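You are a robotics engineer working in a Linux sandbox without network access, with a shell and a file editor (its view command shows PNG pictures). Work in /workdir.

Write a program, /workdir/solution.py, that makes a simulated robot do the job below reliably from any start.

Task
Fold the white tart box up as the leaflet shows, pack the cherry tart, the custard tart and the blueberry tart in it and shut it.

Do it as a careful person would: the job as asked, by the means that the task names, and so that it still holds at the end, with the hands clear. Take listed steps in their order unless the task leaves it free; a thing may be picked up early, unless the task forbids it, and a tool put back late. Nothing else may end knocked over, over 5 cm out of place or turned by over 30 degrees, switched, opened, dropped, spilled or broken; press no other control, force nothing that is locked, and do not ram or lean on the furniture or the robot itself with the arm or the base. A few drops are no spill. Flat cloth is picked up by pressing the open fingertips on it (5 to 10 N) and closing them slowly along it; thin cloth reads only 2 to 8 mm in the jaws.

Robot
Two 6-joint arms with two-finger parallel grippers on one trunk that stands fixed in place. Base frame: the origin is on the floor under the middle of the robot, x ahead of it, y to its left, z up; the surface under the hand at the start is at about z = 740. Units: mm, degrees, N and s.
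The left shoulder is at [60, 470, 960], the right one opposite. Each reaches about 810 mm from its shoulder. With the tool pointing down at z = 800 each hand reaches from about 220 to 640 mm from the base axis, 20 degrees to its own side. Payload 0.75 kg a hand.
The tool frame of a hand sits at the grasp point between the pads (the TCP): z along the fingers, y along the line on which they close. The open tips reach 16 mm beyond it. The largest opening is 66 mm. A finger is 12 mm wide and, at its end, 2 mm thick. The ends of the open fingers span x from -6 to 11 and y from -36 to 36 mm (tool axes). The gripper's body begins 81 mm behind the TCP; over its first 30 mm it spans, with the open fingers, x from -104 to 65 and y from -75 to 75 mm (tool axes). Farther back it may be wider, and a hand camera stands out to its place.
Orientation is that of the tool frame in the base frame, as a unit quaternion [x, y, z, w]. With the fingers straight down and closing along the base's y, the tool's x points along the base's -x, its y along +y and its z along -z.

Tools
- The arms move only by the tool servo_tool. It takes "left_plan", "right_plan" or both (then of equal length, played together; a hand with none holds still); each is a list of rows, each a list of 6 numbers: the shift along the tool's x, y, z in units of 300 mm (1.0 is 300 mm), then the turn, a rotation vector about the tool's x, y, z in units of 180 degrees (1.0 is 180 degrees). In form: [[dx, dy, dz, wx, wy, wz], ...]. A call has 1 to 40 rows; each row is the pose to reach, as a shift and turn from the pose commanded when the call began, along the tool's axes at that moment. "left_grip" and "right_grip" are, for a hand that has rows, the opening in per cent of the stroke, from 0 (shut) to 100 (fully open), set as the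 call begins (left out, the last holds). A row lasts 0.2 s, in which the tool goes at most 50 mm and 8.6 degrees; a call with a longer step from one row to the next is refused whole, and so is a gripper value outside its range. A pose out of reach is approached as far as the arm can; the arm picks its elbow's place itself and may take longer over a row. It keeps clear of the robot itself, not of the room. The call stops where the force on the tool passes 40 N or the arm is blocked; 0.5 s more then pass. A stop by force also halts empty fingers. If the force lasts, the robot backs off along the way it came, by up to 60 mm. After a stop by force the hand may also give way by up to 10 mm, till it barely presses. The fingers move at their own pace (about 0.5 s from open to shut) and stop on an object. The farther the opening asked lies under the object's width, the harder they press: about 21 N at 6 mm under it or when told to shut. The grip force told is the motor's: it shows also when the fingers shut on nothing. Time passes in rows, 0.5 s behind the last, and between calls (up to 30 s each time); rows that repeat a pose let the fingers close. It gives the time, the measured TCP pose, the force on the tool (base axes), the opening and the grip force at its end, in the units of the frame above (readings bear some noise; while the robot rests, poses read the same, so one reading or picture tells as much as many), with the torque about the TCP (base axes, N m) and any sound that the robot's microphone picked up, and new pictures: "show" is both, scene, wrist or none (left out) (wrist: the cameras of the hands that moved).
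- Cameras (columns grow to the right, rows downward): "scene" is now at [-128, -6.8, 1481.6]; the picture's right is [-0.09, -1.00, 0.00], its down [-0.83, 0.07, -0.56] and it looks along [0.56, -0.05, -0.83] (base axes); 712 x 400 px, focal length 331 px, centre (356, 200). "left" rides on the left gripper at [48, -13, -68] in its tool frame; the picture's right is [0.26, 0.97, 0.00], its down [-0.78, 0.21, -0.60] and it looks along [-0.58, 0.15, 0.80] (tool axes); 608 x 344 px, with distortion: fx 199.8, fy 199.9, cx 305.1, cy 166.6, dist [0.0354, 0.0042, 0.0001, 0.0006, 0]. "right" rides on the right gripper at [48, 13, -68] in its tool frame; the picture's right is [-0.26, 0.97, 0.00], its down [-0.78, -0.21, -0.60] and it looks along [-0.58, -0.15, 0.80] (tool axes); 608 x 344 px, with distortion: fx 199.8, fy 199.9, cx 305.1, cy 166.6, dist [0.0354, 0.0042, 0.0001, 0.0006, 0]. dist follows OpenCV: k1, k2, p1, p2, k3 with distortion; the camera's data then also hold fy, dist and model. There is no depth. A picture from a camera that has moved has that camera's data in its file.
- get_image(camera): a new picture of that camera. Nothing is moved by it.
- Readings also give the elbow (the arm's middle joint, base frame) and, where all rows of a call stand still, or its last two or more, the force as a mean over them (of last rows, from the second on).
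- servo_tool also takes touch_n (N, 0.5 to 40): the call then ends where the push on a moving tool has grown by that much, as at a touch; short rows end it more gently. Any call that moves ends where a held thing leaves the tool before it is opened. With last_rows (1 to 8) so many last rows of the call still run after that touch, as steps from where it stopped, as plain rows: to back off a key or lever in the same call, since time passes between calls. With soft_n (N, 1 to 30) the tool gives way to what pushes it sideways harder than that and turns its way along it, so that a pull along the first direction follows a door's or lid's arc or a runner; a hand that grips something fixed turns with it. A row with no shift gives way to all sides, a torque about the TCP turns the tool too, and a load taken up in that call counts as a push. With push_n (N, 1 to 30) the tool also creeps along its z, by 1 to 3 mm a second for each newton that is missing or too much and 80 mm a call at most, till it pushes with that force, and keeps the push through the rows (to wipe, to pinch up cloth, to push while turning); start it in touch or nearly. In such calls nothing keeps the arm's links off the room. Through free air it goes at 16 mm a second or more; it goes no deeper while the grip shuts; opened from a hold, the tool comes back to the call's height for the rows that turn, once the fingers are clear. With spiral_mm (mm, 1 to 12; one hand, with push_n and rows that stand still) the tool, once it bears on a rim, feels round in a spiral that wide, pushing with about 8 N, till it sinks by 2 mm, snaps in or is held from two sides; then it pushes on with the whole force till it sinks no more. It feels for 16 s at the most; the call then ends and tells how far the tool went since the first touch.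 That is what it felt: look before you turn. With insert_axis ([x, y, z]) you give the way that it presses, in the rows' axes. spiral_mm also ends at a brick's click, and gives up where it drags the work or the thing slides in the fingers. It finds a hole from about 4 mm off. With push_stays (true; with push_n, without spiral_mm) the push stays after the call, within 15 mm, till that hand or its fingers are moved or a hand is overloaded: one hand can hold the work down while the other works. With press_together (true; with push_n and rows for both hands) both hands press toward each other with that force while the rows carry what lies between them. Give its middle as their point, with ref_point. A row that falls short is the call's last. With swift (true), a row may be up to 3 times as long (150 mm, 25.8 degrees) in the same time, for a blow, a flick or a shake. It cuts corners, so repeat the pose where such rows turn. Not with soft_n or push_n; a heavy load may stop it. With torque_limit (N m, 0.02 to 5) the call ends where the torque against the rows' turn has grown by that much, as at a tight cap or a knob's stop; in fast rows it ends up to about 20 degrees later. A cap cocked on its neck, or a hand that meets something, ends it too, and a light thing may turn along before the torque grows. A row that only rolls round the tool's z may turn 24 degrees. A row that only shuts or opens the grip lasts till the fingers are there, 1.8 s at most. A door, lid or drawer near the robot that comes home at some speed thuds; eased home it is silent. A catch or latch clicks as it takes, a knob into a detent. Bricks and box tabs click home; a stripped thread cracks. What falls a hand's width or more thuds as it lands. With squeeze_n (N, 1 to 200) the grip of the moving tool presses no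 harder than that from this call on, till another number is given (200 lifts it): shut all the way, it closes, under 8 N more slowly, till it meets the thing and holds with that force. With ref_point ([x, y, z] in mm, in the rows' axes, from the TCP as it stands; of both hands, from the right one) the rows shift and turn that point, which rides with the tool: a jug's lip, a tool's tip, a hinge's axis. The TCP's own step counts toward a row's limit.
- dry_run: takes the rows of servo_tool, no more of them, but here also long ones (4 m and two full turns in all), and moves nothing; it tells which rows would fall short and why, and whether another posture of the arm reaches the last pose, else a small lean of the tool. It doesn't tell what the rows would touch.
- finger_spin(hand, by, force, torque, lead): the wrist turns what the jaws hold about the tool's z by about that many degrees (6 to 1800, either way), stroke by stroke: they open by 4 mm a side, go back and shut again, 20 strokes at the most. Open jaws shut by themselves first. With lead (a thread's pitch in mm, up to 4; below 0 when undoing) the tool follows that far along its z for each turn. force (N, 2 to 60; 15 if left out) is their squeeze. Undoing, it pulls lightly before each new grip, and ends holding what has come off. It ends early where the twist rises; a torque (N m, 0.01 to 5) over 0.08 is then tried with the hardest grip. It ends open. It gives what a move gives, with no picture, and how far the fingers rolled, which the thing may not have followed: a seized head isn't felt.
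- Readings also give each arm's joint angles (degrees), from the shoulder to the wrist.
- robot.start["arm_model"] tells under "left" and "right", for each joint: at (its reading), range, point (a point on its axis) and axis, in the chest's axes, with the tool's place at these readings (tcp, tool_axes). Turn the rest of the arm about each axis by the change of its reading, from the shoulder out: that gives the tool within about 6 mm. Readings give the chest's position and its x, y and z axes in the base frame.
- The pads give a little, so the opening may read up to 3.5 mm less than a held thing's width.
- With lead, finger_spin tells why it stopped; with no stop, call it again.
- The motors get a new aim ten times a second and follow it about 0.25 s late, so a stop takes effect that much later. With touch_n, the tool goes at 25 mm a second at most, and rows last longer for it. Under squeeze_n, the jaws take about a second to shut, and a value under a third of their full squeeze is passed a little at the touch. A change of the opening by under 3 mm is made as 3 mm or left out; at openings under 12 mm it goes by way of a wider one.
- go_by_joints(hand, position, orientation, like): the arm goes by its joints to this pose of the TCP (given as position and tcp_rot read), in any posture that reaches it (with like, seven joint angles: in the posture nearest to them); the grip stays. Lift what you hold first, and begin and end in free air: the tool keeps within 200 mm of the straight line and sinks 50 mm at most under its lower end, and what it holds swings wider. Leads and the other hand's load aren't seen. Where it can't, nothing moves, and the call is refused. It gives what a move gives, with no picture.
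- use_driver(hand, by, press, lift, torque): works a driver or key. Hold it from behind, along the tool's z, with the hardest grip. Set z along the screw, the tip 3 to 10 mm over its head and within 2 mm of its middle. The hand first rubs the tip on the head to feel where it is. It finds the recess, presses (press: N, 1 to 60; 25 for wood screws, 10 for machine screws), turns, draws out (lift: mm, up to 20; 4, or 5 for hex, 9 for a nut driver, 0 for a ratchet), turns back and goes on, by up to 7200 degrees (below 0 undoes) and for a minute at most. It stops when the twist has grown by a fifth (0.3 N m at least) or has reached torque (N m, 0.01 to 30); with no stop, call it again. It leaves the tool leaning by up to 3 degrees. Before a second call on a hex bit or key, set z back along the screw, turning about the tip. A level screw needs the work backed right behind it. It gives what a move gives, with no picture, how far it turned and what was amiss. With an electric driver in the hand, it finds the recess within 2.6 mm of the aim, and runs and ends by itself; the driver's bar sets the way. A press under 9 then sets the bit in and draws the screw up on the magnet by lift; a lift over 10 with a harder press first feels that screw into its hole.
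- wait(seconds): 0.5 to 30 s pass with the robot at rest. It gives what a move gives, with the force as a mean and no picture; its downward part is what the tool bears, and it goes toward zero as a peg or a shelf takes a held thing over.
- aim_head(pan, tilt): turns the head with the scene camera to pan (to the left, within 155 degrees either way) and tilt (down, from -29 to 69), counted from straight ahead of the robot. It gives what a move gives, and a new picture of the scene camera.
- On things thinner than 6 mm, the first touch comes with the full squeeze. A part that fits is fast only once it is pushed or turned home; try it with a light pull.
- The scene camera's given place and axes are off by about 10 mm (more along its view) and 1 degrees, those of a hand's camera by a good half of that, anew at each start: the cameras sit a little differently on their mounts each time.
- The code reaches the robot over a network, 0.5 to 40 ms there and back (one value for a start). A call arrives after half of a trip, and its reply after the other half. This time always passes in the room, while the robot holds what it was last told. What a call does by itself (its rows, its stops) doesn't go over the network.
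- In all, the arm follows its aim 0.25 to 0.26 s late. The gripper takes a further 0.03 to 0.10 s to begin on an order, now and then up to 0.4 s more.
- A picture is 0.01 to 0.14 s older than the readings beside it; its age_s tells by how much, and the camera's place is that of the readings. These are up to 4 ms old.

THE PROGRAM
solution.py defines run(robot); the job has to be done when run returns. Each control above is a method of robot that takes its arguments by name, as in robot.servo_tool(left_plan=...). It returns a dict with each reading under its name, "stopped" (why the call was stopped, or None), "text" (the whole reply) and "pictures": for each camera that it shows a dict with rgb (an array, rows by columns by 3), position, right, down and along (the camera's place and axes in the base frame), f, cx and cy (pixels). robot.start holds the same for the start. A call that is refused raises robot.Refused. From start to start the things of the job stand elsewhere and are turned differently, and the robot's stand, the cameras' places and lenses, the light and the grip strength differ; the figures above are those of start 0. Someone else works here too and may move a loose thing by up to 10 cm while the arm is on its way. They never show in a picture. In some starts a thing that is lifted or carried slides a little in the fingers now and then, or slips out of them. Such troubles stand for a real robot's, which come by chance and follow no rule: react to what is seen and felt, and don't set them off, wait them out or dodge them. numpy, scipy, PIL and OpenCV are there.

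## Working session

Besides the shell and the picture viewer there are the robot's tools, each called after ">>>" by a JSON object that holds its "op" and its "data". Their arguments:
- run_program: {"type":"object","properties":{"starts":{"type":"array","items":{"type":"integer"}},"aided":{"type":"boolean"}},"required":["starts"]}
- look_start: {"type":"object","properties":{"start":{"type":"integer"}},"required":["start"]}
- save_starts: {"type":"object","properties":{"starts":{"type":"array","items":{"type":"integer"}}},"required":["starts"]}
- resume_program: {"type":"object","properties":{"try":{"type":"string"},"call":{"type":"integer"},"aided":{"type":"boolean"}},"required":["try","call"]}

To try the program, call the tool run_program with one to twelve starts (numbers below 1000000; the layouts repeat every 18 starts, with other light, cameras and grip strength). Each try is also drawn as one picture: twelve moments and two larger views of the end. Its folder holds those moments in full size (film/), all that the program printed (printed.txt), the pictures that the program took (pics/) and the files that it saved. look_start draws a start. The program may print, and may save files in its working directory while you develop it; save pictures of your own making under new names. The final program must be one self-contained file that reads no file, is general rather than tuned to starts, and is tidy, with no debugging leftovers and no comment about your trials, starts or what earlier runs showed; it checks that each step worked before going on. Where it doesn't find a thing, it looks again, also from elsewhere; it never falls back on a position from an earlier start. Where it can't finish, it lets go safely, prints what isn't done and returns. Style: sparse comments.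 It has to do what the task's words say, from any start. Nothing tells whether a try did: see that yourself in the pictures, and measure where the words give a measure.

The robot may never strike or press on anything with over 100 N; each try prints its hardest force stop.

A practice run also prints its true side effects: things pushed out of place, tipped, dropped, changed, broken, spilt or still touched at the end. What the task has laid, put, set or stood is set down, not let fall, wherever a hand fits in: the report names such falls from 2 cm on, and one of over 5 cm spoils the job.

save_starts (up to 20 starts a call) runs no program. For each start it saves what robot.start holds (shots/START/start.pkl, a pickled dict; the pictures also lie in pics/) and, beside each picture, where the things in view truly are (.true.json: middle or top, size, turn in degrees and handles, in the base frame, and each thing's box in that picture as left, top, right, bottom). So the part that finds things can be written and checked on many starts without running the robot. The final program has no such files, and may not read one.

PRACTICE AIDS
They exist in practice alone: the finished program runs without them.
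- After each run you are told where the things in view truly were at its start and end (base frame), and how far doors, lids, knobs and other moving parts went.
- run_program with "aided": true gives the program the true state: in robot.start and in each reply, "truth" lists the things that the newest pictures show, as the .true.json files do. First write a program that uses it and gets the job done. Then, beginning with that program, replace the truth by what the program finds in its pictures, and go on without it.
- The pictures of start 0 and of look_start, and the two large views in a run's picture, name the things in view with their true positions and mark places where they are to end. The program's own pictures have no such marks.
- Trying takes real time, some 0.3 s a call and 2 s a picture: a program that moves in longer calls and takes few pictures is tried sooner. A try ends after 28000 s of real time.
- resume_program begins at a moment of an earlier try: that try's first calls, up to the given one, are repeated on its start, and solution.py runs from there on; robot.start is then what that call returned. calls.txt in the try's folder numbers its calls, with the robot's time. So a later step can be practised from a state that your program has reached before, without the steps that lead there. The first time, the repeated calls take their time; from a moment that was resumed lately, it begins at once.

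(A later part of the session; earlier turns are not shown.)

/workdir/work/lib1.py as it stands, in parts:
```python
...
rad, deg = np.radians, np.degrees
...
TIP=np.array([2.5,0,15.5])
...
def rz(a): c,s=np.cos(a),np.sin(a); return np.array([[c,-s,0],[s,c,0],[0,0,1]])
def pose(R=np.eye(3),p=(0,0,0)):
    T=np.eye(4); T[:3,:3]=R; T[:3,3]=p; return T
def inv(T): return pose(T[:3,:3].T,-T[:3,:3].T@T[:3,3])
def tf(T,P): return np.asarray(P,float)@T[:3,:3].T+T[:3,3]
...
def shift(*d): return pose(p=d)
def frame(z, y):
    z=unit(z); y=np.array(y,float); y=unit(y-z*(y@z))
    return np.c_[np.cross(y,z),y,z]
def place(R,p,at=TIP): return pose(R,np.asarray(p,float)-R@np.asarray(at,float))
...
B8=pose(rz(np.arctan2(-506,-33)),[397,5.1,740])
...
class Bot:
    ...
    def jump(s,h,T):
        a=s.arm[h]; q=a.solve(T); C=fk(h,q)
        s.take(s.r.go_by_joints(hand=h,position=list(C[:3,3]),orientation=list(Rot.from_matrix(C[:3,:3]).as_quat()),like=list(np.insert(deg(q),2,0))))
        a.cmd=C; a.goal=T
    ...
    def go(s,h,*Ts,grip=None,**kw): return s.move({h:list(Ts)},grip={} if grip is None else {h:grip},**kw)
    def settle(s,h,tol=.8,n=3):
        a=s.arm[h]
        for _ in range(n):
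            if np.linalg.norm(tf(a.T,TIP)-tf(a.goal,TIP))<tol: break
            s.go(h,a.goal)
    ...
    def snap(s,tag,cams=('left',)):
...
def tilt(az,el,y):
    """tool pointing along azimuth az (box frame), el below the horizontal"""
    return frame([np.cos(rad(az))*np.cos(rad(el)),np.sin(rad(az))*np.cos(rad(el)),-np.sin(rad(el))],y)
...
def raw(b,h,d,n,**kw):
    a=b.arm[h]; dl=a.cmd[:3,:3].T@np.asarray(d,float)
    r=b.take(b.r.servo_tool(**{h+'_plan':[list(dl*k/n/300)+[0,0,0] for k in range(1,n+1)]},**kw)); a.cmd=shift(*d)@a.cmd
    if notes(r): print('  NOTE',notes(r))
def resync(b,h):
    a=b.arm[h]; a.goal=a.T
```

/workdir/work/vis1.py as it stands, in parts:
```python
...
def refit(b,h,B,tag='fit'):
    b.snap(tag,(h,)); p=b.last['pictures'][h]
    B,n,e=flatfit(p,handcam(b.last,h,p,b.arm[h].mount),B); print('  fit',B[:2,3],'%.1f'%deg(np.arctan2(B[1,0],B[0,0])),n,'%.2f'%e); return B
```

```bash
cd /workdir; cat work/lib1.py work/vis1.py work/e1.py work/show.py
```

```text
import numpy as np, cv2, pickle
from scipy.spatial.transform import Rotation as Rot
np.set_printoptions(precision=1, suppress=True, linewidth=200)
rad, deg = np.radians, np.degrees
SIGN={'left':-1,'right':1}
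QMIN=rad([-175,-104,2,-175,-105,-175]); QMAX=rad([175,70,178,175,126,175])
TIP=np.array([2.5,0,15.5])
def unit(v):
    v=np.asarray(v,float); return v/np.linalg.norm(v)
def rx(a): c,s=np.cos(a),np.sin(a); return np.array([[1,0,0],[0,c,-s],[0,s,c]])
def ry(a): c,s=np.cos(a),np.sin(a); return np.array([[c,0,s],[0,1,0],[-s,0,c]])
def rz(a): c,s=np.cos(a),np.sin(a); return np.array([[c,-s,0],[s,c,0],[0,0,1]])
def pose(R=np.eye(3),p=(0,0,0)):
    T=np.eye(4); T[:3,:3]=R; T[:3,3]=p; return T
def inv(T): return pose(T[:3,:3].T,-T[:3,:3].T@T[:3,3])
def tf(T,P): return np.asarray(P,float)@T[:3,:3].T+T[:3,3]
def rotv(v): return Rot.from_rotvec(v).as_matrix()
def logr(R): return Rot.from_matrix(R).as_rotvec()
def about(p,axis,a):
    R=rotv(unit(axis)*rad(a)); return pose(R,np.asarray(p,float)-R@p)
def shift(*d): return pose(p=d)
def frame(z, y):
    z=unit(z); y=np.array(y,float); y=unit(y-z*(y@z))
    return np.c_[np.cross(y,z),y,z]
def place(R,p,at=TIP): return pose(R,np.asarray(p,float)-R@np.asarray(at,float))
def blend(A,B,t,at=TIP):
    R=A[:3,:3]@rotv(logr(A[:3,:3].T@B[:3,:3])*t); return place(R,tf(A,at)*(1-t)+tf(B,at)*t,at)
def shoulder(h): return np.array([60,-470.*SIGN[h],960])
def fk(h,q,full=False):
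    s=SIGN[h]; p0=shoulder(h)
    R1=rz(s*q[0]); R2=R1@ry(q[1]); p1=p0+R2@[59.55,0,300]
    R3=R2@ry(q[2]); p2=p1+R3[:,2]*300
    R4=R3@rz(s*q[3]); R5=R4@ry(q[4]); R6=R5@rz(s*q[5])
    T=pose(R6,p2+R6[:,2]*199.8)
    if full: return T,np.array([p0,p0,p1,p2,p2,p2]),np.array([[0,0,s],R1[:,1],R2[:,1],s*R3[:,2],R4[:,1],s*R5[:,2]])
    return T
def ik(h,T,flip=1):
    s=SIGN[h]; w=T[:3,3]-T[:3,2]*199.8-shoulder(h)
    a=np.arctan2(w[1],w[0]); r=np.hypot(w[0],w[1]); d=np.hypot(r,w[2]); L=np.hypot(59.55,300); o=np.arctan2(59.55,300)
    c=(d*d-L*L-9e4)/(2*L*300)
    if abs(c)>1: return None
    e=np.arccos(c); b=np.arctan2(r,w[2])-np.arctan2(300*np.sin(e),L+300*c)
    q2=b-o; q3=e+o
    M=(rz(a)@ry(q2+q3)).T@T[:3,:3]
    q5=flip*np.arccos(np.clip(M[2,2],-1,1)); q4=np.arctan2(flip*M[1,2],flip*M[0,2]); q6=np.arctan2(flip*M[2,1],-flip*M[2,0])
    return np.array([s*a,q2,q3,s*q4,q5,s*q6])
def margin(h,T,flip=1):
    q=ik(h,T,flip)
    return -99 if q is None else deg(min((q-QMIN).min(),(QMAX-q).min()))
def tcp(r,h): return pose(Rot.from_quat(r[h+'_tcp_rot']).as_matrix(),r[h+'_position'])
def grav(h,q):
    T,P,A=fk(h,q,True); pts=[(P[0]+P[2])/2,(P[2]+P[3])/2,tf(T,[-8,0,-130])]
    return np.array([sum(m*A[j]@np.cross(p-P[j],[0,0,-9.81]) for p,m,f in zip(pts,[.8,.8,.9],[1,2,5]) if j<=f)/1000 for j in range(6)])
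def notes(r): return [l for l in r['text'].split('\n') if not l.startswith(('clock','left_','right_','chest','head','left joints','right joints'))]
CAL8={'left':([0.92,1.39,-0.8,-3.39,0.55,-0.51],[-2.41,0.33,0.6,-0.31,0.16,0.21],[0,-0.07,-0.03,0.22,0.05,0.32]),
      'right':([-1.31,1.1,-1.33,2.53,1.46,-1.46],[-3.43,4.5,3.38,0.02,-0.72,-0.36],[0,-0.06,0.19,-0.44,0.33,0.22])}
B8=pose(rz(np.arctan2(-506,-33)),[397,5.1,740])
class Arm:
    def __init__(s,h,cal):
        s.h=h; s.off=rad(cal[0]); s.sag=rad(cal[2]); s.mount=pose(rotv(rad(cal[1][3:])),cal[1][:3])
        # lag = const + a*G - side*(f + b*|G|)
        s.x=np.c_[np.zeros(6),[0,.05,0,0,0,0],[.15,.5,.45,.15,.4,.25],[0,.04,.04,0,0,0]]
        s.P=np.array([np.diag(np.array(v)**2) for v in ([.05,0,.1,0],[.2,.05,.2,.03],[.2,.08,.2,.05],[.1,.3,.1,0],[.1,.3,.2,0],[.1,0,.1,0])])
        s.side=np.zeros(6); s.data=[]
    def read(s,r):
        q=rad(np.delete(r[s.h+'_joint angles'],2)); T=tcp(r,s.h)
        for _ in range(2):
            F,P,A=fk(s.h,q,True); J=np.r_[np.cross(A,F[:3,3]-P).T,A.T*100]
            q=q+np.linalg.solve(J.T@J+np.eye(6)*100,J.T@np.r_[T[:3,3]-F[:3,3],100*logr(T[:3,:3]@F[:3,:3].T)])
        s.q=q; s.T=fk(s.h,q+s.err(q)); s.width=r[s.h+'_gripper_width']; s.force=np.array(r.get(s.h+'_mean force',r[s.h+'_force']))
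    def err(s,q): return s.off+s.sag*grav(s.h,q)
    def solve(s,T):
        q=ik(s.h,T); 
        if q is None: raise RuntimeError('unreachable')
        return q-s.err(q)
    def basis(s,q,side):
        G=grav(s.h,q); return np.c_[np.ones(6),G,-side,-side*abs(G)]
    def lag(s,q,side): return rad((s.basis(q,side)*s.x).sum(1))
    def learn(s,qc,sure):
        H=s.basis(s.q,s.side); y=deg(s.q-qc); s.data.append((s.q,s.side.copy(),y,sure))
        for j in np.flatnonzero(sure):
            K=s.P[j]@H[j]/(H[j]@s.P[j]@H[j]+.01); s.x[j]+=K*(y[j]-H[j]@s.x[j]); s.P[j]-=np.outer(K,H[j]@s.P[j]); s.P[j][0,0]+=.0005; s.P[j][2,2]+=.0005
class Bot:
    def __init__(s, robot, cal=CAL8):
        s.r=robot; s.log=[]; s.arm={h:Arm(h,cal[h]) for h in SIGN}; s.take(robot.start)
    def take(s,r):
        s.last=r; s.log.append(r)
        for a in s.arm.values(): a.read(r)
        r['true']={h:a.T for h,a in s.arm.items()}
        return r
    def jump(s,h,T):
        a=s.arm[h]; q=a.solve(T); C=fk(h,q)
        s.take(s.r.go_by_joints(hand=h,position=list(C[:3,3]),orientation=list(Rot.from_matrix(C[:3,:3]).as_quat()),like=list(np.insert(deg(q),2,0))))
        a.cmd=C; a.goal=T
    def move(s,paths,step=25,astep=6,hold=0,free=True,grip={},**kw):
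        """paths: hand -> list of true poses (equal lengths)"""
        hs=list(paths); cur={h:s.arm[h].goal for h in hs}; dense={h:[] for h in hs}
        for k in range(len(paths[hs[0]])):
            n=1
            for h in hs:
                A,Bb=cur[h],paths[h][k]
                n=max(n,np.ceil(np.linalg.norm(tf(A,TIP)-tf(Bb,TIP))/step-1e-6),np.ceil(deg(np.linalg.norm(logr(A[:3,:3].T@Bb[:3,:3])))/astep-1e-6))
            for h in hs:
                dense[h]+=[blend(cur[h],paths[h][k],(i+1)/n) for i in range(int(n))]; cur[h]=paths[h][k]
        cmds={}; sure={}
        for h in hs:
            a=s.arm[h]; q0=a.q if free else a.solve(a.goal); cmds[h]=[]; run=np.zeros(6)
            for T in dense[h]:
                q=a.solve(T); d=q-q0; a.side=np.clip(a.side+d/rad(.05),-1,1); run=np.where(run*d>0,run+d,d); q0=q
                cmds[h].append(fk(h,q-a.lag(q,a.side)))
            sure[h]=abs(run)>rad(.6); a.goal=dense[h][-1]
        rows={h:[] for h in hs}; cur={h:s.arm[h].cmd for h in hs}
        for k in range(len(cmds[hs[0]])):
            n=max(max(np.linalg.norm(cur[h][:3,3]-cmds[h][k][:3,3])/48,deg(np.linalg.norm(logr(cur[h][:3,:3].T@cmds[h][k][:3,:3])))/8.3) for h in hs); n=int(n)+1
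            for h in hs:
                rows[h]+=[blend(cur[h],cmds[h][k],(i+1)/n,(0,0,0)) for i in range(n)]; cur[h]=cmds[h][k]
        for h in hs: rows[h]+=[rows[h][-1]]*hold
        N=len(rows[hs[0]])
        for i in range(0,N,40):
            args=dict(kw) if i+40>=N else {k:v for k,v in kw.items() if k!='show'}
            for h in hs:
                a=s.arm[h]; D=[inv(a.cmd)@C for C in rows[h][i:i+40]]
                args[h+'_plan']=[list(d[:3,3]/300)+list(logr(d[:3,:3])/np.pi) for d in D]; a.cmd=rows[h][i:i+40][-1]
                if h in grip: args[h+'_grip']=float(np.clip(grip[h]/.66,0,100))
            r=s.take(s.r.servo_tool(**args))
            if notes(r): print('  NOTE',notes(r))
            if r['stopped'] or 'out of reach' in r['text']:
                print('STOPPED',r['stopped'])
                for h in hs: s.arm[h].cmd=tcp(r,h); s.arm[h].goal=s.arm[h].T
                return r
        if free:
            for h in hs: s.arm[h].learn(ik(h,s.arm[h].cmd),sure[h])
        return r
    def go(s,h,*Ts,grip=None,**kw): return s.move({h:list(Ts)},grip={} if grip is None else {h:grip},**kw)
    def settle(s,h,tol=.8,n=3):
        a=s.arm[h]
        for _ in range(n):
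            if np.linalg.norm(tf(a.T,TIP)-tf(a.goal,TIP))<tol: break
            s.go(h,a.goal)
    def miss(s,h): a=s.arm[h]; return tf(a.T,TIP)-tf(a.goal,TIP)
    def snap(s,tag,cams=('left',)):
        th={}
        for c in cams:
            r=s.r.get_image(camera=c); s.last.setdefault('pictures',{}); s.last['pictures']={**s.last['pictures'],c:r['pictures'][c]}
            for t in r.get('truth',[]): th[t['name']]=t
        s.last['tag']=tag; s.last['th']=th
        b=th.get('white tart box',{})
        ab=lambda n:''.join(w[0] for w in n.split()[3:]).replace('lid','')
        print('#',len(s.log)-1,tag,b.get('centre'),b.get('yaw'),b.get('tilt'),' '.join('%s=%.1f'%(ab(n),t['now']) for n,t in sorted(th.items()) if 'now' in t and abs(t['now'])>.15))
        return th
    def save(s): pickle.dump(s.log,open('log.pkl','wb'))
def look_from(h,cam,target,up=(0,0,1)):
    """tool pose with camera at cam, target in the clear part of the picture"""
    v=unit([-.36,.1*-SIGN[h],.93]); d=unit(np.subtract(target,cam))
    R=frame(d,np.cross(d,-np.array(up,float)))@frame(v,np.cross(v,[1,0,0])).T
    return place(R,cam,[48,13*SIGN[h],-68])
def run(robot):
    b=Bot(robot)
    try: exp(b)
    finally: b.save()
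def tilt(az,el,y):
    """tool pointing along azimuth az (box frame), el below the horizontal"""
    return frame([np.cos(rad(az))*np.cos(rad(el)),np.sin(rad(az))*np.cos(rad(el)),-np.sin(rad(el))],y)
def touch(b,h,at,step=1.,n=14):
    a=b.arm[h]; f0=a.force[2]; z0=tf(a.T,at)[2]
    for i in range(n):
        b.go(h,shift(0,0,-step)@a.goal,free=False); z=tf(a.T,at)[2]
        if z0-z<.35*step and a.force[2]-f0>1.5 and z<745: break
        z0=z
    return z
def raw(b,h,d,n,**kw):
    a=b.arm[h]; dl=a.cmd[:3,:3].T@np.asarray(d,float)
    r=b.take(b.r.servo_tool(**{h+'_plan':[list(dl*k/n/300)+[0,0,0] for k in range(1,n+1)]},**kw)); a.cmd=shift(*d)@a.cmd
    if notes(r): print('  NOTE',notes(r))
def resync(b,h):
    a=b.arm[h]; a.goal=a.T
from scipy.optimize import least_squares
from scipy.ndimage import map_coordinates
HALF=[(200,0),(200,27),(203,30),(203,61),(200,64),(200,78.6),(145.7,81.3),(145.7,125.3),(125.5,135.1),(86.3,135.1),(86.3,137.2),(-86.3,137.2),(-86.3,135.1),(-125.5,135.1),(-145.7,125.3),(-145.7,80),(-148.5,80),(-150,87),(-158,99.5),(-174,112),(-197.5,124.7),(-286.5,124.7),(-304,80),(-311,80),(-311,75),(-356,63.5),(-356,0)]
def outline():
    half=np.array(HALF,float); return np.vstack([half[1:-1],(half*[1,-1])[-2:0:-1]])
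def campose(p): 
    u,_,vt=np.linalg.svd(np.c_[p['right'],p['down'],p['along']]); return pose(u@vt,p['position'])
def proj(p,C,P):
    Q=tf(inv(C),P); z=np.maximum(Q[...,2],1e-3); x,y=Q[...,0]/z,Q[...,1]/z
    if 'dist' in p:
        k1,k2,p1,p2,k3=p['dist']; r2=np.minimum(x*x+y*y,25); d=1+r2*(k1+r2*(k2+r2*k3))
        x,y=x*d+2*p1*x*y+p2*(r2+2*x*x),y*d+p1*(r2+2*y*y)+2*p2*x*y
    return np.stack([p['f']*x+p['cx'],p.get('fy',p['f'])*y+p['cy']],-1)-0.5
def samples(poly,ds=4,z=2.8):
    P=[];D=[]
    for a,b in zip(poly,np.roll(poly,-1,0)):
        L=np.linalg.norm(b-a); n=int(L/ds)
        for t in (np.arange(n)+.5)/max(n,1): P.append([*(a+(b-a)*t),z]); D.append([*((b-a)/L),0])
    return np.array(P),np.array(D)
def flatfit(p,C,B,reach=(16,8,4,2)):
    rgb=cv2.GaussianBlur(p['rgb'].astype(np.float32),(0,0),.7)
    ch=rgb[...,0]; blue=(rgb[...,2]-rgb[...,0])/(rgb.sum(2)+10)
    P,D=samples(outline()); N=np.cross(D,[0,0,1])
    for R in reach:
        V=inv(B)@C
        u=proj(p,V,P); t=proj(p,V,P+D*.5)-u; t/=np.linalg.norm(t,axis=1)[:,None]+1e-9; n=t[:,::-1]*[1,-1]
        n*=np.sign(((proj(p,V,P+N*.5)-u)*n).sum(1))[:,None]
        s=np.arange(-R-2,R+2.01,.5); g=u[:,None]+n[:,None]*s[None,:,None]
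        get=lambda im,o=1:map_coordinates(im,[g[...,1],g[...,0]],order=o,mode='constant',cval=0)
        v=get(ch); bl=get(blue)
        gr=(v[:,2:-6]-v[:,6:-2])*((bl[:,8:]>.08)&(bl[:,:-8]<.06)&(v[:,:-8]>90))
        k=gr.argmax(1); i=np.arange(len(k)); good=(gr[i,k]>12)&(k>0)&(k<gr.shape[1]-1)&(tf(inv(V),P)[:,2]>20)
        k=np.clip(k,1,gr.shape[1]-2); a,b,c=gr[i,k-1],gr[i,k],gr[i,k+1]
        off=s[4:-4][k]+.25*(a-c)/np.minimum(a-2*b+c,-1e-6)
        q=(u+n*off[:,None])[good]; nn=n[good]; PP=P[good]
        if good.sum()<10: return B,0,9
        d=lambda x:pose(rz(x[2]/100),[x[0],x[1],0])
        f=lambda x:np.r_[((proj(p,V,tf(d(x),PP))-q)*nn).sum(1),x*.02]
        x=least_squares(f,np.zeros(3),loss='cauchy',f_scale=max(.5,R/5)).x
        e=f(x)[:-3]; B=B@d(x)
    return B,good.sum(),np.median(abs(e))
def handcam(r,h,p,mount): return r['true'][h]@inv(tcp(r,h))@campose(p)@mount
def refit(b,h,B,tag='fit'):
    b.snap(tag,(h,)); p=b.last['pictures'][h]
    B,n,e=flatfit(p,handcam(b.last,h,p,b.arm[h].mount),B); print('  fit',B[:2,3],'%.1f'%deg(np.arctan2(B[1,0],B[0,0])),n,'%.2f'%e); return B
def exp(b):
    B=B8; h='right'; a=b.arm[h]; l=b.arm['left']
    D=frame([0,0,-1],[0,1,0])
    b.jump('left',pose(D,[330,330,930])); b.jump(h,pose(D,[330,-250,930]))
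    H=B@place(tilt(0,75,[0,-1,0]),[0,0,3])
    b.go('left',shift(0,0,30)@H,grip=66); b.settle('left')
    b.go('left',shift(0,0,-18)@H,step=6,free=False); print(l.force)
    at=TIP+[0,-33,0]
    def F(x,z,el): return B@place(tilt(180,el,[-1,0,1]),[x,0,z],at)
    def rep(t): print(t,tf(inv(B)@a.T,TIP+[0,-a.width/2,0]),a.force,a.width)
    for el,pre in ((75,14),(50,14),(75,25)):
        b.go(h,F(204,35,el)); b.settle(h)
        B=refit(b,h,B)
        b.go(h,F(204,8,el),step=5); b.settle(h)
        for z in (4,2,1,0,-1,-2):
            b.go(h,F(204,z,el),free=False)
            if tf(inv(B)@a.T,at)[2]<0.2: break
        rep('low'); X=B[:3,0]
        b.go(h,shift(*(-X*(pre+4)+[0,0,-1.5]))@a.goal,step=3,free=False); rep('in'); b.snap('in el%d'%el,(h,))
        z0=tf(a.T,at)[2]
        for k in range(9):
            raw(b,h,[0,0,3],6); rep('up')
            if tf(a.T,at)[2]>z0+.8: b.snap('up',(h,))
            if tf(a.T,at)[2]>z0+9: break
        resync(b,h); b.go(h,shift(*(X*20+[0,0,5]))@a.goal)
import sys,pickle,cv2,numpy as np,glob
d=sorted(glob.glob('runs/*'))[-1] if sys.argv[1]=='-' else sys.argv[1]
L=pickle.load(open(d+'/log.pkl','rb')); cams=sys.argv[2].split(','); sc=float(sys.argv[3]) if len(sys.argv)>3 else .66
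sel=[int(a) for a in sys.argv[4].split(',')] if len(sys.argv)>4 else None
ims=[]
for i,r in enumerate(L):
    if 'tag' not in r or (sel and i not in sel): continue
    for c in cams:
        p=r.get('pictures',{}).get(c)
        if p is None: continue
        im=p['rgb'][:,:,::-1]
        if c!='scene' and p['down'][2]>0: im=im[::-1,::-1]
        if c=='scene': im=im[90:290,130:484]
        im=cv2.resize(np.ascontiguousarray(im),(int(608*sc),int(344*sc)),interpolation=cv2.INTER_AREA if c!='scene' else cv2.INTER_CUBIC)
        cv2.putText(im,f"{i} {r['tag']}",(5,16),0,.5,(0,0,255),2); ims.append(im)
n=max(1,int(1250/(608*sc))); ims+=[ims[0]*0]*(-len(ims)%n)
cv2.imwrite('work/a.png',np.vstack([np.hstack(ims[j:j+n]) for j in range(0,len(ims),n)]))
```

View /workdir/start0/pics/000_scene.png

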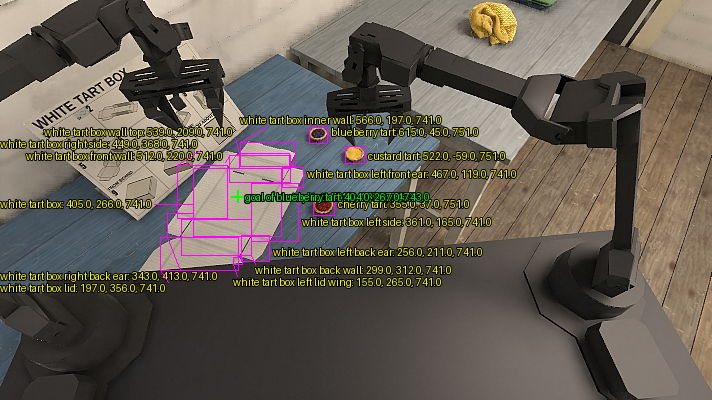

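```bash
cd /workdir; ls runs/012_start8 runs/012_start8/film; ls runs/003_start4 runs/003_start4/pics; ls pics; cat runs/012_start8/printed.txt | tail -50
```

```text
runs/012_start8:
calls.txt
film
film.png
log.pkl
pics
printed.txt
solution.py

runs/012_start8/film:
00_0s.png
01_14s.png
02_19s.png
03_31s.png
04_36s.png
05_47s.png
06_54s.png
07_64s.png
08_71s.png
09_81s.png
10_87s.png
11_93s.png
runs/003_start4:
calls.txt
film
film.png
pics
printed.txt
solution.py

runs/003_start4/pics:
000_left.json
000_left.png
000_right.json
000_right.png
000_scene.json
000_scene.png
001_left.json
001_left.png
001_scene.json
001_scene.png
002_left.json
002_left.png
003_left.json
003_left.png
004_left.json
004_left.png
005_left.json
005_left.png
007_left.json
007_left.png
008_left.json
008_left.png
# 19 in el75 [404.0, -6.0, 741.0] -3.0 0 
up [199.    3.   -0.9] [-4.5 -9.8  0.8] 66.0
up [199.    3.5  -0.3] [-2.9 -9.4 -0.3] 66.0
up [199.1   3.7  -0.1] [-0.5 -7.1 -2. ] 66.0
up [198.9   3.9   0.3] [-0.6 -4.9 -1.5] 66.0
# 23 up [405.0, -6.0, 741.0] -3.0 0 fw=0.8
up [199.1   4.    1.4] [ 0.8 -5.3 -1.8] 66.0
# 24 up [405.0, -6.0, 741.0] -3.0 0 fw=1.3
up [198.9   3.9   3.8] [ 1.8 -4.9 -3.6] 66.0
# 25 up [405.0, -6.0, 741.0] -3.0 0 fw=2.1 iw=0.3 wt=0.5
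up [198.9   3.5   7.3] [ 2.2 -3.9 -2. ] 66.0
# 26 up [405.0, -6.0, 741.0] -3.0 0 fw=3.0 iw=1.2 wt=1.5
up [198.7   3.7   9.8] [ 2.1 -3.8 -2.3] 66.0
# 27 up [405.0, -6.0, 741.0] -3.0 0 fw=3.7 iw=1.7 wt=2.1
# 32 fit [405.0, -6.0, 741.0] -3.0 0 fw=0.2 iw=1.3 wt=1.1
  fit [409.5  -6.5] -93.4 87 0.49
low [202.8   1.8  -0.3] [-3.2 -2.3  5.3] 66.0
in [193.9   7.7  -0.2] [-4.8 -8.3 11.2] 66.0
# 42 in el50 [406.0, -7.0, 741.0] -3.0 0 fw=2.6 iw=1.2 wt=1.2
up [193.5   7.8  -0.2] [-2.5 -7.6  7.3] 66.0
up [193.6   7.7  -0.3] [ 1.3 -4.3  3.8] 66.0
up [193.    6.9  -0. ] [ 1.7 -3.5  0.3] 66.0
up [188.2   1.2   0.2] [ 1.3 -0.4 -1.9] 66.0
up [188.2  -0.5   1.6] [ 1.5  0.4 -3.8] 66.0
# 47 up [406.0, -7.0, 741.0] -3.0 0 fw=5.2 iw=1.9 wt=2.3
up [187.6  -0.4   3.9] [ 1.4 -0.5 -3.5] 66.0
# 48 up [406.0, -7.0, 741.0] -3.0 0 fw=6.0 iw=2.3 wt=2.8
up [187.6  -1.    6.7] [ 1.1  0.  -2.9] 66.0
# 49 up [406.0, -7.0, 741.0] -3.0 0 fw=7.0 iw=2.7 wt=3.3
up [187.   -1.3  10.6] [ 1.5 -0.2 -3.4] 66.0
# 50 up [406.0, -7.0, 741.0] -3.0 0 fw=8.2 iw=3.3 wt=3.9
# 53 fit [406.0, -7.0, 741.0] -3.0 0 iw=1.0 wt=0.8
  fit [405.1  -7.9] -92.6 58 0.40
low [204.7  -1.4  -0.7] [-1.2  0.   1.3] 66.0
in [194.7   3.9  -1. ] [-12.1 -19.1  18.5] 66.0
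# 59 in el75 [408.0, -5.0, 741.0] -2.0 0 iw=0.7 wt=0.7
up [194.5   4.8  -1. ] [ -7.4 -14.4   9.7] 66.0
up [194.3   5.4  -1. ] [ -4.8 -13.1   5.2] 66.0
up [193.9   5.8  -1. ] [ -2.6 -11.    0.1] 66.0
up [193.8   6.   -0.8] [-0.9 -9.4 -0.7] 66.0
up [193.9   5.9  -0. ] [ 1.1 -7.5 -1.7] 66.0
# 64 up [409.0, -4.0, 741.0] -2.0 0 fw=0.7 iw=0.7 wt=0.7
up [193.9   5.9   1. ] [ 2.1 -8.2 -1.8] 66.0
# 65 up [409.0, -4.0, 741.0] -2.0 0 fw=1.3 iw=0.7 wt=0.7
up [193.9   6.1   3.8] [ 1.3 -7.8 -1.7] 66.0
# 66 up [409.0, -4.0, 741.0] -2.0 0 fw=2.6 iw=0.7 wt=0.8
up [193.7   6.    6.9] [ 1.6 -6.3 -1.9] 66.0
# 67 up [409.0, -4.0, 741.0] -2.0 0 fw=3.2 iw=1.5 wt=1.9
up [193.3   5.9  11.1] [ 1.3 -7.8 -2.5] 66.0
# 68 up [409.0, -4.0, 741.0] -2.0 0 fw=4.0 iw=2.8 wt=3.3
```

View /workdir/work/b.png

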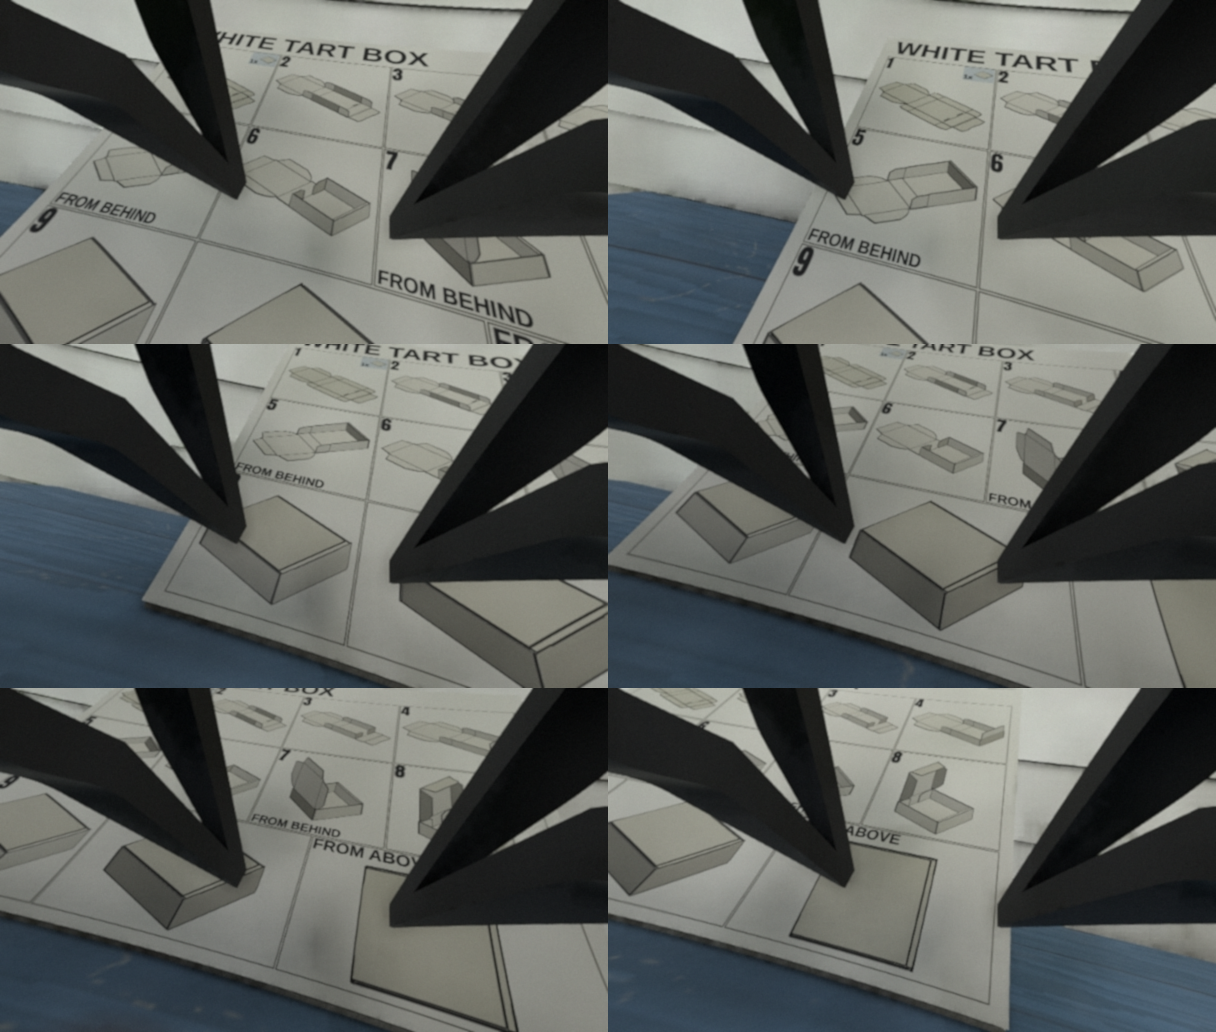

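View /workdir/runs/012_start8/film.png

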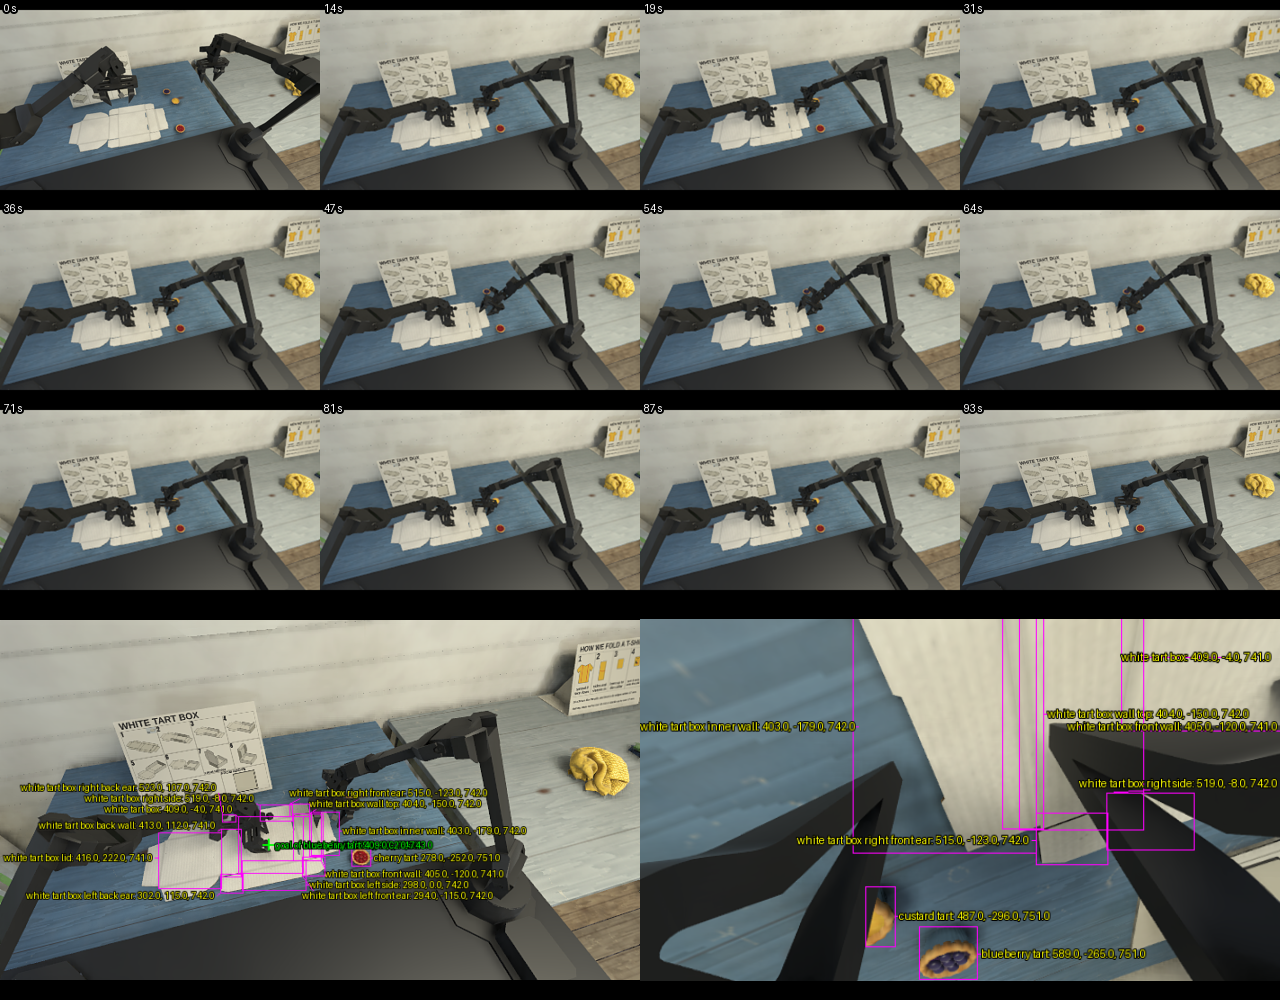

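```bash
cd /workdir; cat > work/e1.py <<'EOF'
def exp(b):
    B=B8; h='right'; a=b.arm[h]; l=b.arm['left']
    D=frame([0,0,-1],[0,1,0])
    b.jump('left',pose(D,[330,330,930])); b.jump(h,pose(D,[330,-250,930]))
    H=B@place(tilt(0,65,[0,-1,0]),[-70,0,3])
    b.go('left',shift(0,0,30)@H,grip=66); b.settle('left')
    b.go('left',shift(0,0,-18)@H,step=6,free=False); print(l.force)
    at=TIP+[0,-33,0]
    def F(x,z,el): return B@place(tilt(180,el,[-1,0,1]),[x,0,z],at)
    def rep(t): print(t,tf(inv(B)@a.T,TIP+[0,-a.width/2,0]),a.force,a.width)
    el=55; pre=16
    b.go(h,F(204,35,el)); b.settle(h)
    B=refit(b,h,B)
    b.go(h,F(204,8,el),step=5); b.settle(h)
    for z in (4,2,1,0,-1,-2):
        b.go(h,F(204,z,el),free=False)
        if tf(inv(B)@a.T,at)[2]<1.2: break
    rep('low'); X=B[:3,0]
    b.go(h,shift(*(-X*(pre+4)+[0,0,-1.5]))@a.goal,step=3,free=False); rep('in'); b.snap('in el%d'%el,(h,))
    z0=tf(a.T,at)[2]
    for k in range(14):
        raw(b,h,np.array([0,0,4])-X*(.6 if k>3 else 0),6); rep('up')
        if tf(a.T,at)[2]>z0+.8 and k%2: b.snap('up',(h,))
        if tf(a.T,at)[2]>z0+30: break
    resync(b,h); b.go(h,shift(*(X*25+[0,0,0]))@a.goal); b.snap('released',(h,))
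    b.go(h,F(215,4,el)); b.go(h,F(215,1.5,el)); b.go(h,F(175,1.5,el),step=4); rep('under'); b.snap('under',(h,))
    def A(th,R,el): return F(89+R*np.cos(rad(th)),1.5+R*np.sin(rad(th)),el)
    for th in (30,45,60):
        b.go(h,*[A(t,90,el) for t in np.arange(th-25,th+1,5)],step=8); rep('arc'); b.snap('arc%d'%th,(h,))
        b.go(h,*[A(t,90,el) for t in np.arange(th,max(th-46,1),-5)],step=8); rep('back'); b.snap('back',(h,))
    b.go(h,F(230,30,el),grip=0)
    def P(th,R=42): return B@place(tilt(180,45,[0,1,0]),[89+R*np.cos(rad(th))+2*np.sin(rad(th)),0,1.5+R*np.sin(rad(th))])
    def P(th,R=45): return B@place(tilt(180,40,[1,0,-1]),[89+R*np.cos(rad(th))+2*np.sin(rad(th)),0,1.5+R*np.sin(rad(th))]) @ pose(rz(np.pi),[5,0,0])
    b.go(h,shift(*(X*60))@P(30))
    for th in (75,90,110,130):
        b.go(h,*[P(t) for t in np.arange(30,th+1,5)],step=8); print(tf(inv(B)@a.T,TIP),a.force); b.snap('push%d'%th,(h,'scene'))
        b.go(h,*[P(t) for t in np.arange(th,29,-10)],step=8); print(tf(inv(B)@a.T,TIP),a.force); b.snap('back',(h,'scene'))
    b.r.wait(seconds=20); b.snap('waited',(h,'scene'))
EOF
cat work/lib1.py work/vis1.py work/e1.py > solution.py
```

```text
(no output)
```

>>> {"op": "run_program", "data": {"starts": [8], "aided": true}}

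```text
start 8: the program ran to its end; ended at 110 s after 83 calls; force stops 0; side effects: tart box is still touched; tart box inner is still touched; picture: runs/013_start8/film.png
truly, at the start (base frame, mm): white tart box middle [397.0, 5.0, 741.0], turned -4.0 degrees; cherry tart middle [278.0, -252.0, 751.0], turned 103.0 degrees; white tart box inside top [397.0, 6.0, 743.0], turned -4.0 degrees; custard tart middle [487.0, -296.0, 751.0], turned 114.0 degrees; blueberry tart middle [589.0, -265.0, 751.0], turned 117.0 degrees; white tart box left side middle [286.0, 12.0, 741.0], turned to -0.0 degrees (shut 90.0, open 0.0); white tart box left back ear middle [294.0, 127.0, 741.0], turned to 0.0 degrees (shut 90.0, open 0.0); white tart box left front ear middle [279.0, -103.0, 741.0], turned to -0.0 degrees (shut 90.0, open 0.0); white tart box back wall middle [404.0, 120.0, 741.0], turned to -0.0 degrees (shut 90.0, open 0.0); white tart box inner wall middle [385.0, -170.0, 741.0], turned to -0.0 degrees (shut 90.0, open 0.0); white tart box front wall middle [389.0, -111.0, 741.0], turned to -0.0 degrees (shut 90.0, open 0.0); white tart box wall top middle [387.0, -141.0, 741.0], turned to -0.0 degrees (shut 90.0, open 0.0); white tart box left lid wing middle [312.0, 240.0, 741.0], turned to 0.0 degrees (shut 90.0, open 0.0); white tart box right side middle [507.0, -3.0, 741.0], turned to -0.0 degrees (shut 90.0, open 0.0); white tart box lid middle [411.0, 230.0, 741.0], turned to 0.0 degrees (shut 90.0, open 0.0); white tart box right back ear middle [514.0, 112.0, 741.0], turned to 0.0 degrees (shut 90.0, open 0.0)
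truly, at the end (base frame, mm): white tart box middle [422.0, 37.0, 742.0], turned -8.0 degrees; cherry tart middle [278.0, -252.0, 751.0], turned 103.0 degrees; white tart box inside top [422.0, 39.0, 743.0], turned -8.0 degrees; custard tart middle [487.0, -296.0, 751.0], turned 114.0 degrees; blueberry tart middle [589.0, -265.0, 751.0], turned 117.0 degrees; white tart box inner wall middle [400.0, -130.0, 768.0], turned to 16.2 degrees (shut 90.0, open 0.0); white tart box wall top middle [403.0, -106.0, 751.0], turned to 12.1 degrees (shut 90.0, open 0.0); white tart box front wall middle [407.0, -77.0, 746.0], turned to 9.3 degrees (shut 90.0, open 0.0); white tart box back wall middle [437.0, 152.0, 742.0], turned to -0.1 degrees (shut 90.0, open 0.0); white tart box left side middle [312.0, 52.0, 742.0], turned to 0.0 degrees (shut 90.0, open 0.0); white tart box left back ear middle [327.0, 166.0, 742.0], turned to 0.9 degrees (shut 90.0, open 0.0); white tart box left front ear middle [297.0, -62.0, 742.0], turned to 0.1 degrees (shut 90.0, open 0.0); white tart box right side middle [532.0, 23.0, 742.0], turned to 0.1 degrees (shut 90.0, open 0.0); white tart box right front ear middle [516.0, -91.0, 742.0], turned to 0.0 degrees (shut 90.0, open 0.0); white tart box right back ear middle [547.0, 137.0, 742.0], turned to 1.0 degrees (shut 90.0, open 0.0); white tart box lid middle [452.0, 262.0, 741.0], turned to 0.0 degrees (shut 90.0, open 0.0)
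truly, parts that move: white tart box left side turns from 90 (shut) to 0 (open) degrees: -0 at the start, -0 to -0 on the way, 0 at the end; white tart box left back ear turns from 90 (shut) to 0 (open) degrees: 0 at the start, 0 to 3.5 on the way, 0.9 at the end; white tart box left front ear turns from 90 (shut) to 0 (open) degrees: -0 at the start, -0 to 0.1 on the way, 0.1 at the end; white tart box back wall turns from 90 (shut) to 0 (open) degrees: -0 at the start, -0.1 to 3.7 on the way, -0.1 at the end; white tart box inner wall turns from 90 (shut) to 0 (open) degrees: -0 at the start, -10.9 to 17.2 on the way, 16.2 at the end; white tart box front wall turns from 90 (shut) to 0 (open) degrees: -0 at the start, -0 to 59.3 on the way, 9.3 at the end; white tart box wall top turns from 90 (shut) to 0 (open) degrees: -0 at the start, -9.8 to 13 on the way, 12.1 at the end; white tart box left lid wing turns from 90 (shut) to 0 (open) degrees: 0 at the start, 0 to 0 on the way, 0 at the end
.5] 66.0
# 27 up [405.0, -3.0, 741.0] -3.0 0 fw=0.6 iw=1.4 wt=1.3
up [184.   -5.   29.2] [ 0.7  0.2 -2.5] 66.0
up [183.3  -4.8  34.3] [ 0.9  0.7 -2.1] 66.0
# 29 up [405.0, -3.0, 741.0] -3.0 0 fw=0.6 iw=1.4 wt=1.3
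# 30 released [405.0, -3.0, 741.0] -3.0 0 fw=0.6 iw=1.4 wt=1.3
under [184.7   5.3   0. ] [-2.1 -6.1  5.5] 66.0
# 33 under [405.0, -3.0, 741.0] -3.0 0 fw=6.9 iw=3.3 wt=3.8
arc [164.5  -3.9  43.8] [ 0.9  0.3 -4.4] 66.0
# 34 arc30 [406.0, -3.0, 742.0] -3.0 1 bw=0.6 fw=27.2 iw=7.0 lbe=0.6 rbe=0.6 wt=8.1
back [179.9   1.3   8.2] [ 1.  -0.8  0.8] 66.0
# 35 back [406.0, -3.0, 741.0] -3.0 0 fw=13.3 iw=2.7 lbe=0.6 rbe=0.6 wt=2.9
arc [152.3  -4.1  62.5] [ 0.6 -0.7 -4.2] 66.0
# 36 arc45 [406.0, -4.0, 743.0] -3.0 1 bw=1.1 fw=39.3 iw=6.3 lbe=1.0 rbe=1.0 wt=7.3
back [179.   -0.2   9.4] [-0.7  0.   0.9] 66.0
# 37 back [406.0, -4.0, 741.0] -3.0 0 fw=16.1 iw=1.4 lbe=1.1 rbe=1.1 wt=1.4
arc [133.   -3.   78.3] [-1.9 -2.7 -0.5] 66.0
# 38 arc60 [406.0, -4.0, 743.0] -3.0 1 bw=0.8 fw=57.8 iw=4.6 lbe=1.1 rbe=1.1 wt=5.6
back [176.2   0.6  24.4] [-1.   1.   0.9] 66.0
# 39 back [406.0, -4.0, 741.0] -2.0 0 fw=25.7 iw=1.4 lbe=1.1 rbe=1.1 wt=1.4
[132.4  44.4  65. ] [ -4.4 -22.4  23.1]
# 42 push75 [425.0, 4.0, 741.0] 7.0 0 fw=59.3 iw=-10.9 lbe=1.3 rbe=1.2 wt=-9.8
[157.7  43.1  32.8] [  8.9 -10.6   6.7]
# 43 back [424.0, 3.0, 741.0] 6.0 0 fw=15.3 iw=12.2 lbe=1.3 rbe=1.2 wt=12.2
  NOTE ['stops so far: 1', 'stopped in row 4 (right hand): the arm was blocked; the commanded pose is now the measured one']
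STOPPED stopped in row 4 (right hand): the arm was blocked; the commanded pose is now the measured one
[157.3  40.3  36.9] [-3.2 -1.6  5.3]
# 44 push90 [423.0, 3.0, 741.0] 5.0 0 fw=20.0 iw=8.9 lbe=1.3 rbe=1.2 wt=10.0
  NOTE ['stops so far: 1']
[118.7  -3.6  27.5] [0.4 1.7 4.7]
# 45 back [414.0, 45.0, 742.0] -5.0 0 fw=11.4 iw=14.4 lbe=0.9 rbe=1.0 wt=12.0
  NOTE ['stops so far: 1']
[ 59.1 -13.9  47.1] [-1.7 -1.8  3.1]
# 46 push110 [407.0, 97.0, 742.0] -5.0 0 fw=31.6 iw=4.4 lbe=0.9 rbe=1.0 wt=3.7
  NOTE ['stops so far: 1']
[122.6  -2.2  27.5] [0.9 1.9 4.7]
# 47 back [420.0, 40.0, 742.0] -7.0 0 fw=11.3 iw=14.8 lbe=0.9 rbe=1.0 wt=12.1
  NOTE ['stops so far: 1']
[52.2 -8.8 39. ] [-1.8 -3.1  3.5]
# 48 push130 [414.0, 107.0, 742.0] -6.0 0 fw=22.3 iw=9.3 lbe=0.9 rbe=1.0 wt=7.8
  NOTE ['stops so far: 1']
[124.   -0.4  27.3] [0.9 1.9 4.6]
# 49 back [422.0, 39.0, 742.0] -7.0 0 fw=11.0 iw=15.0 lbe=0.9 rbe=1.0 wt=12.1
# 49 waited [422.0, 37.0, 742.0] -8.0 0 fw=9.3 iw=16.2 lbe=0.9 rbe=1.0 wt=12.1
```

```bash
cd /workdir; head -32 runs/013_start8/printed.txt; python3 work/show.py - right 0.5
```

```text
[-7.7  9.3 24.8]
# 11 fit [401.0, -2.0, 741.0] -3.0 0 
  fit [405.9  -0.4] -94.0 92 0.24
low [203.8   1.6   0.8] [-1.1  0.1  1.5] 66.0
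in [199.5   7.4  -0.4] [ -8.6 -15.5  16.5] 66.0
# 17 in el55 [403.0, -2.0, 741.0] -3.0 0 
up [199.4   7.8  -0.4] [ -3.5 -10.6   8.2] 66.0
up [199.5   7.8  -0.3] [-1.8 -7.4  1.6] 66.0
up [199.7   7.4  -0.2] [ 1.7 -4.8 -0.9] 66.0
up [199.9   5.1   0.6] [ 0.6 -4.5 -2.1] 66.0
# 21 up [404.0, -2.0, 741.0] -3.0 0 fw=0.3
up [199.6   5.5   3.5] [ 1.2 -5.6 -2.5] 66.0
up [185.6  -5.4  11.2] [ 0.8  1.  -2. ] 66.0
# 23 up [404.0, -2.0, 741.0] -3.0 0 fw=0.6 iw=1.4 wt=1.3
up [185.4  -5.1  14.9] [-0.3  0.4 -2.1] 66.0
up [185.2  -5.   17.7] [-0.4  0.1 -2.2] 66.0
# 25 up [404.0, -3.0, 741.0] -3.0 0 fw=0.6 iw=1.4 wt=1.3
up [184.8  -4.8  22.3] [ 0.4  0.9 -2. ] 66.0
up [184.3  -5.1  26. ] [ 0.  -0.6 -2.5] 66.0
# 27 up [405.0, -3.0, 741.0] -3.0 0 fw=0.6 iw=1.4 wt=1.3
up [184.   -5.   29.2] [ 0.7  0.2 -2.5] 66.0
up [183.3  -4.8  34.3] [ 0.9  0.7 -2.1] 66.0
# 29 up [405.0, -3.0, 741.0] -3.0 0 fw=0.6 iw=1.4 wt=1.3
# 30 released [405.0, -3.0, 741.0] -3.0 0 fw=0.6 iw=1.4 wt=1.3
under [184.7   5.3   0. ] [-2.1 -6.1  5.5] 66.0
# 33 under [405.0, -3.0, 741.0] -3.0 0 fw=6.9 iw=3.3 wt=3.8
arc [164.5  -3.9  43.8] [ 0.9  0.3 -4.4] 66.0
# 34 arc30 [406.0, -3.0, 742.0] -3.0 1 bw=0.6 fw=27.2 iw=7.0 lbe=0.6 rbe=0.6 wt=8.1
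back [179.9   1.3   8.2] [ 1.  -0.8  0.8] 66.0
# 35 back [406.0, -3.0, 741.0] -3.0 0 fw=13.3 iw=2.7 lbe=0.6 rbe=0.6 wt=2.9
arc [152.3  -4.1  62.5] [ 0.6 -0.7 -4.2] 66.0
# 36 arc45 [406.0, -4.0, 743.0] -3.0 1 bw=1.1 fw=39.3 iw=6.3 lbe=1.0 rbe=1.0 wt=7.3
```

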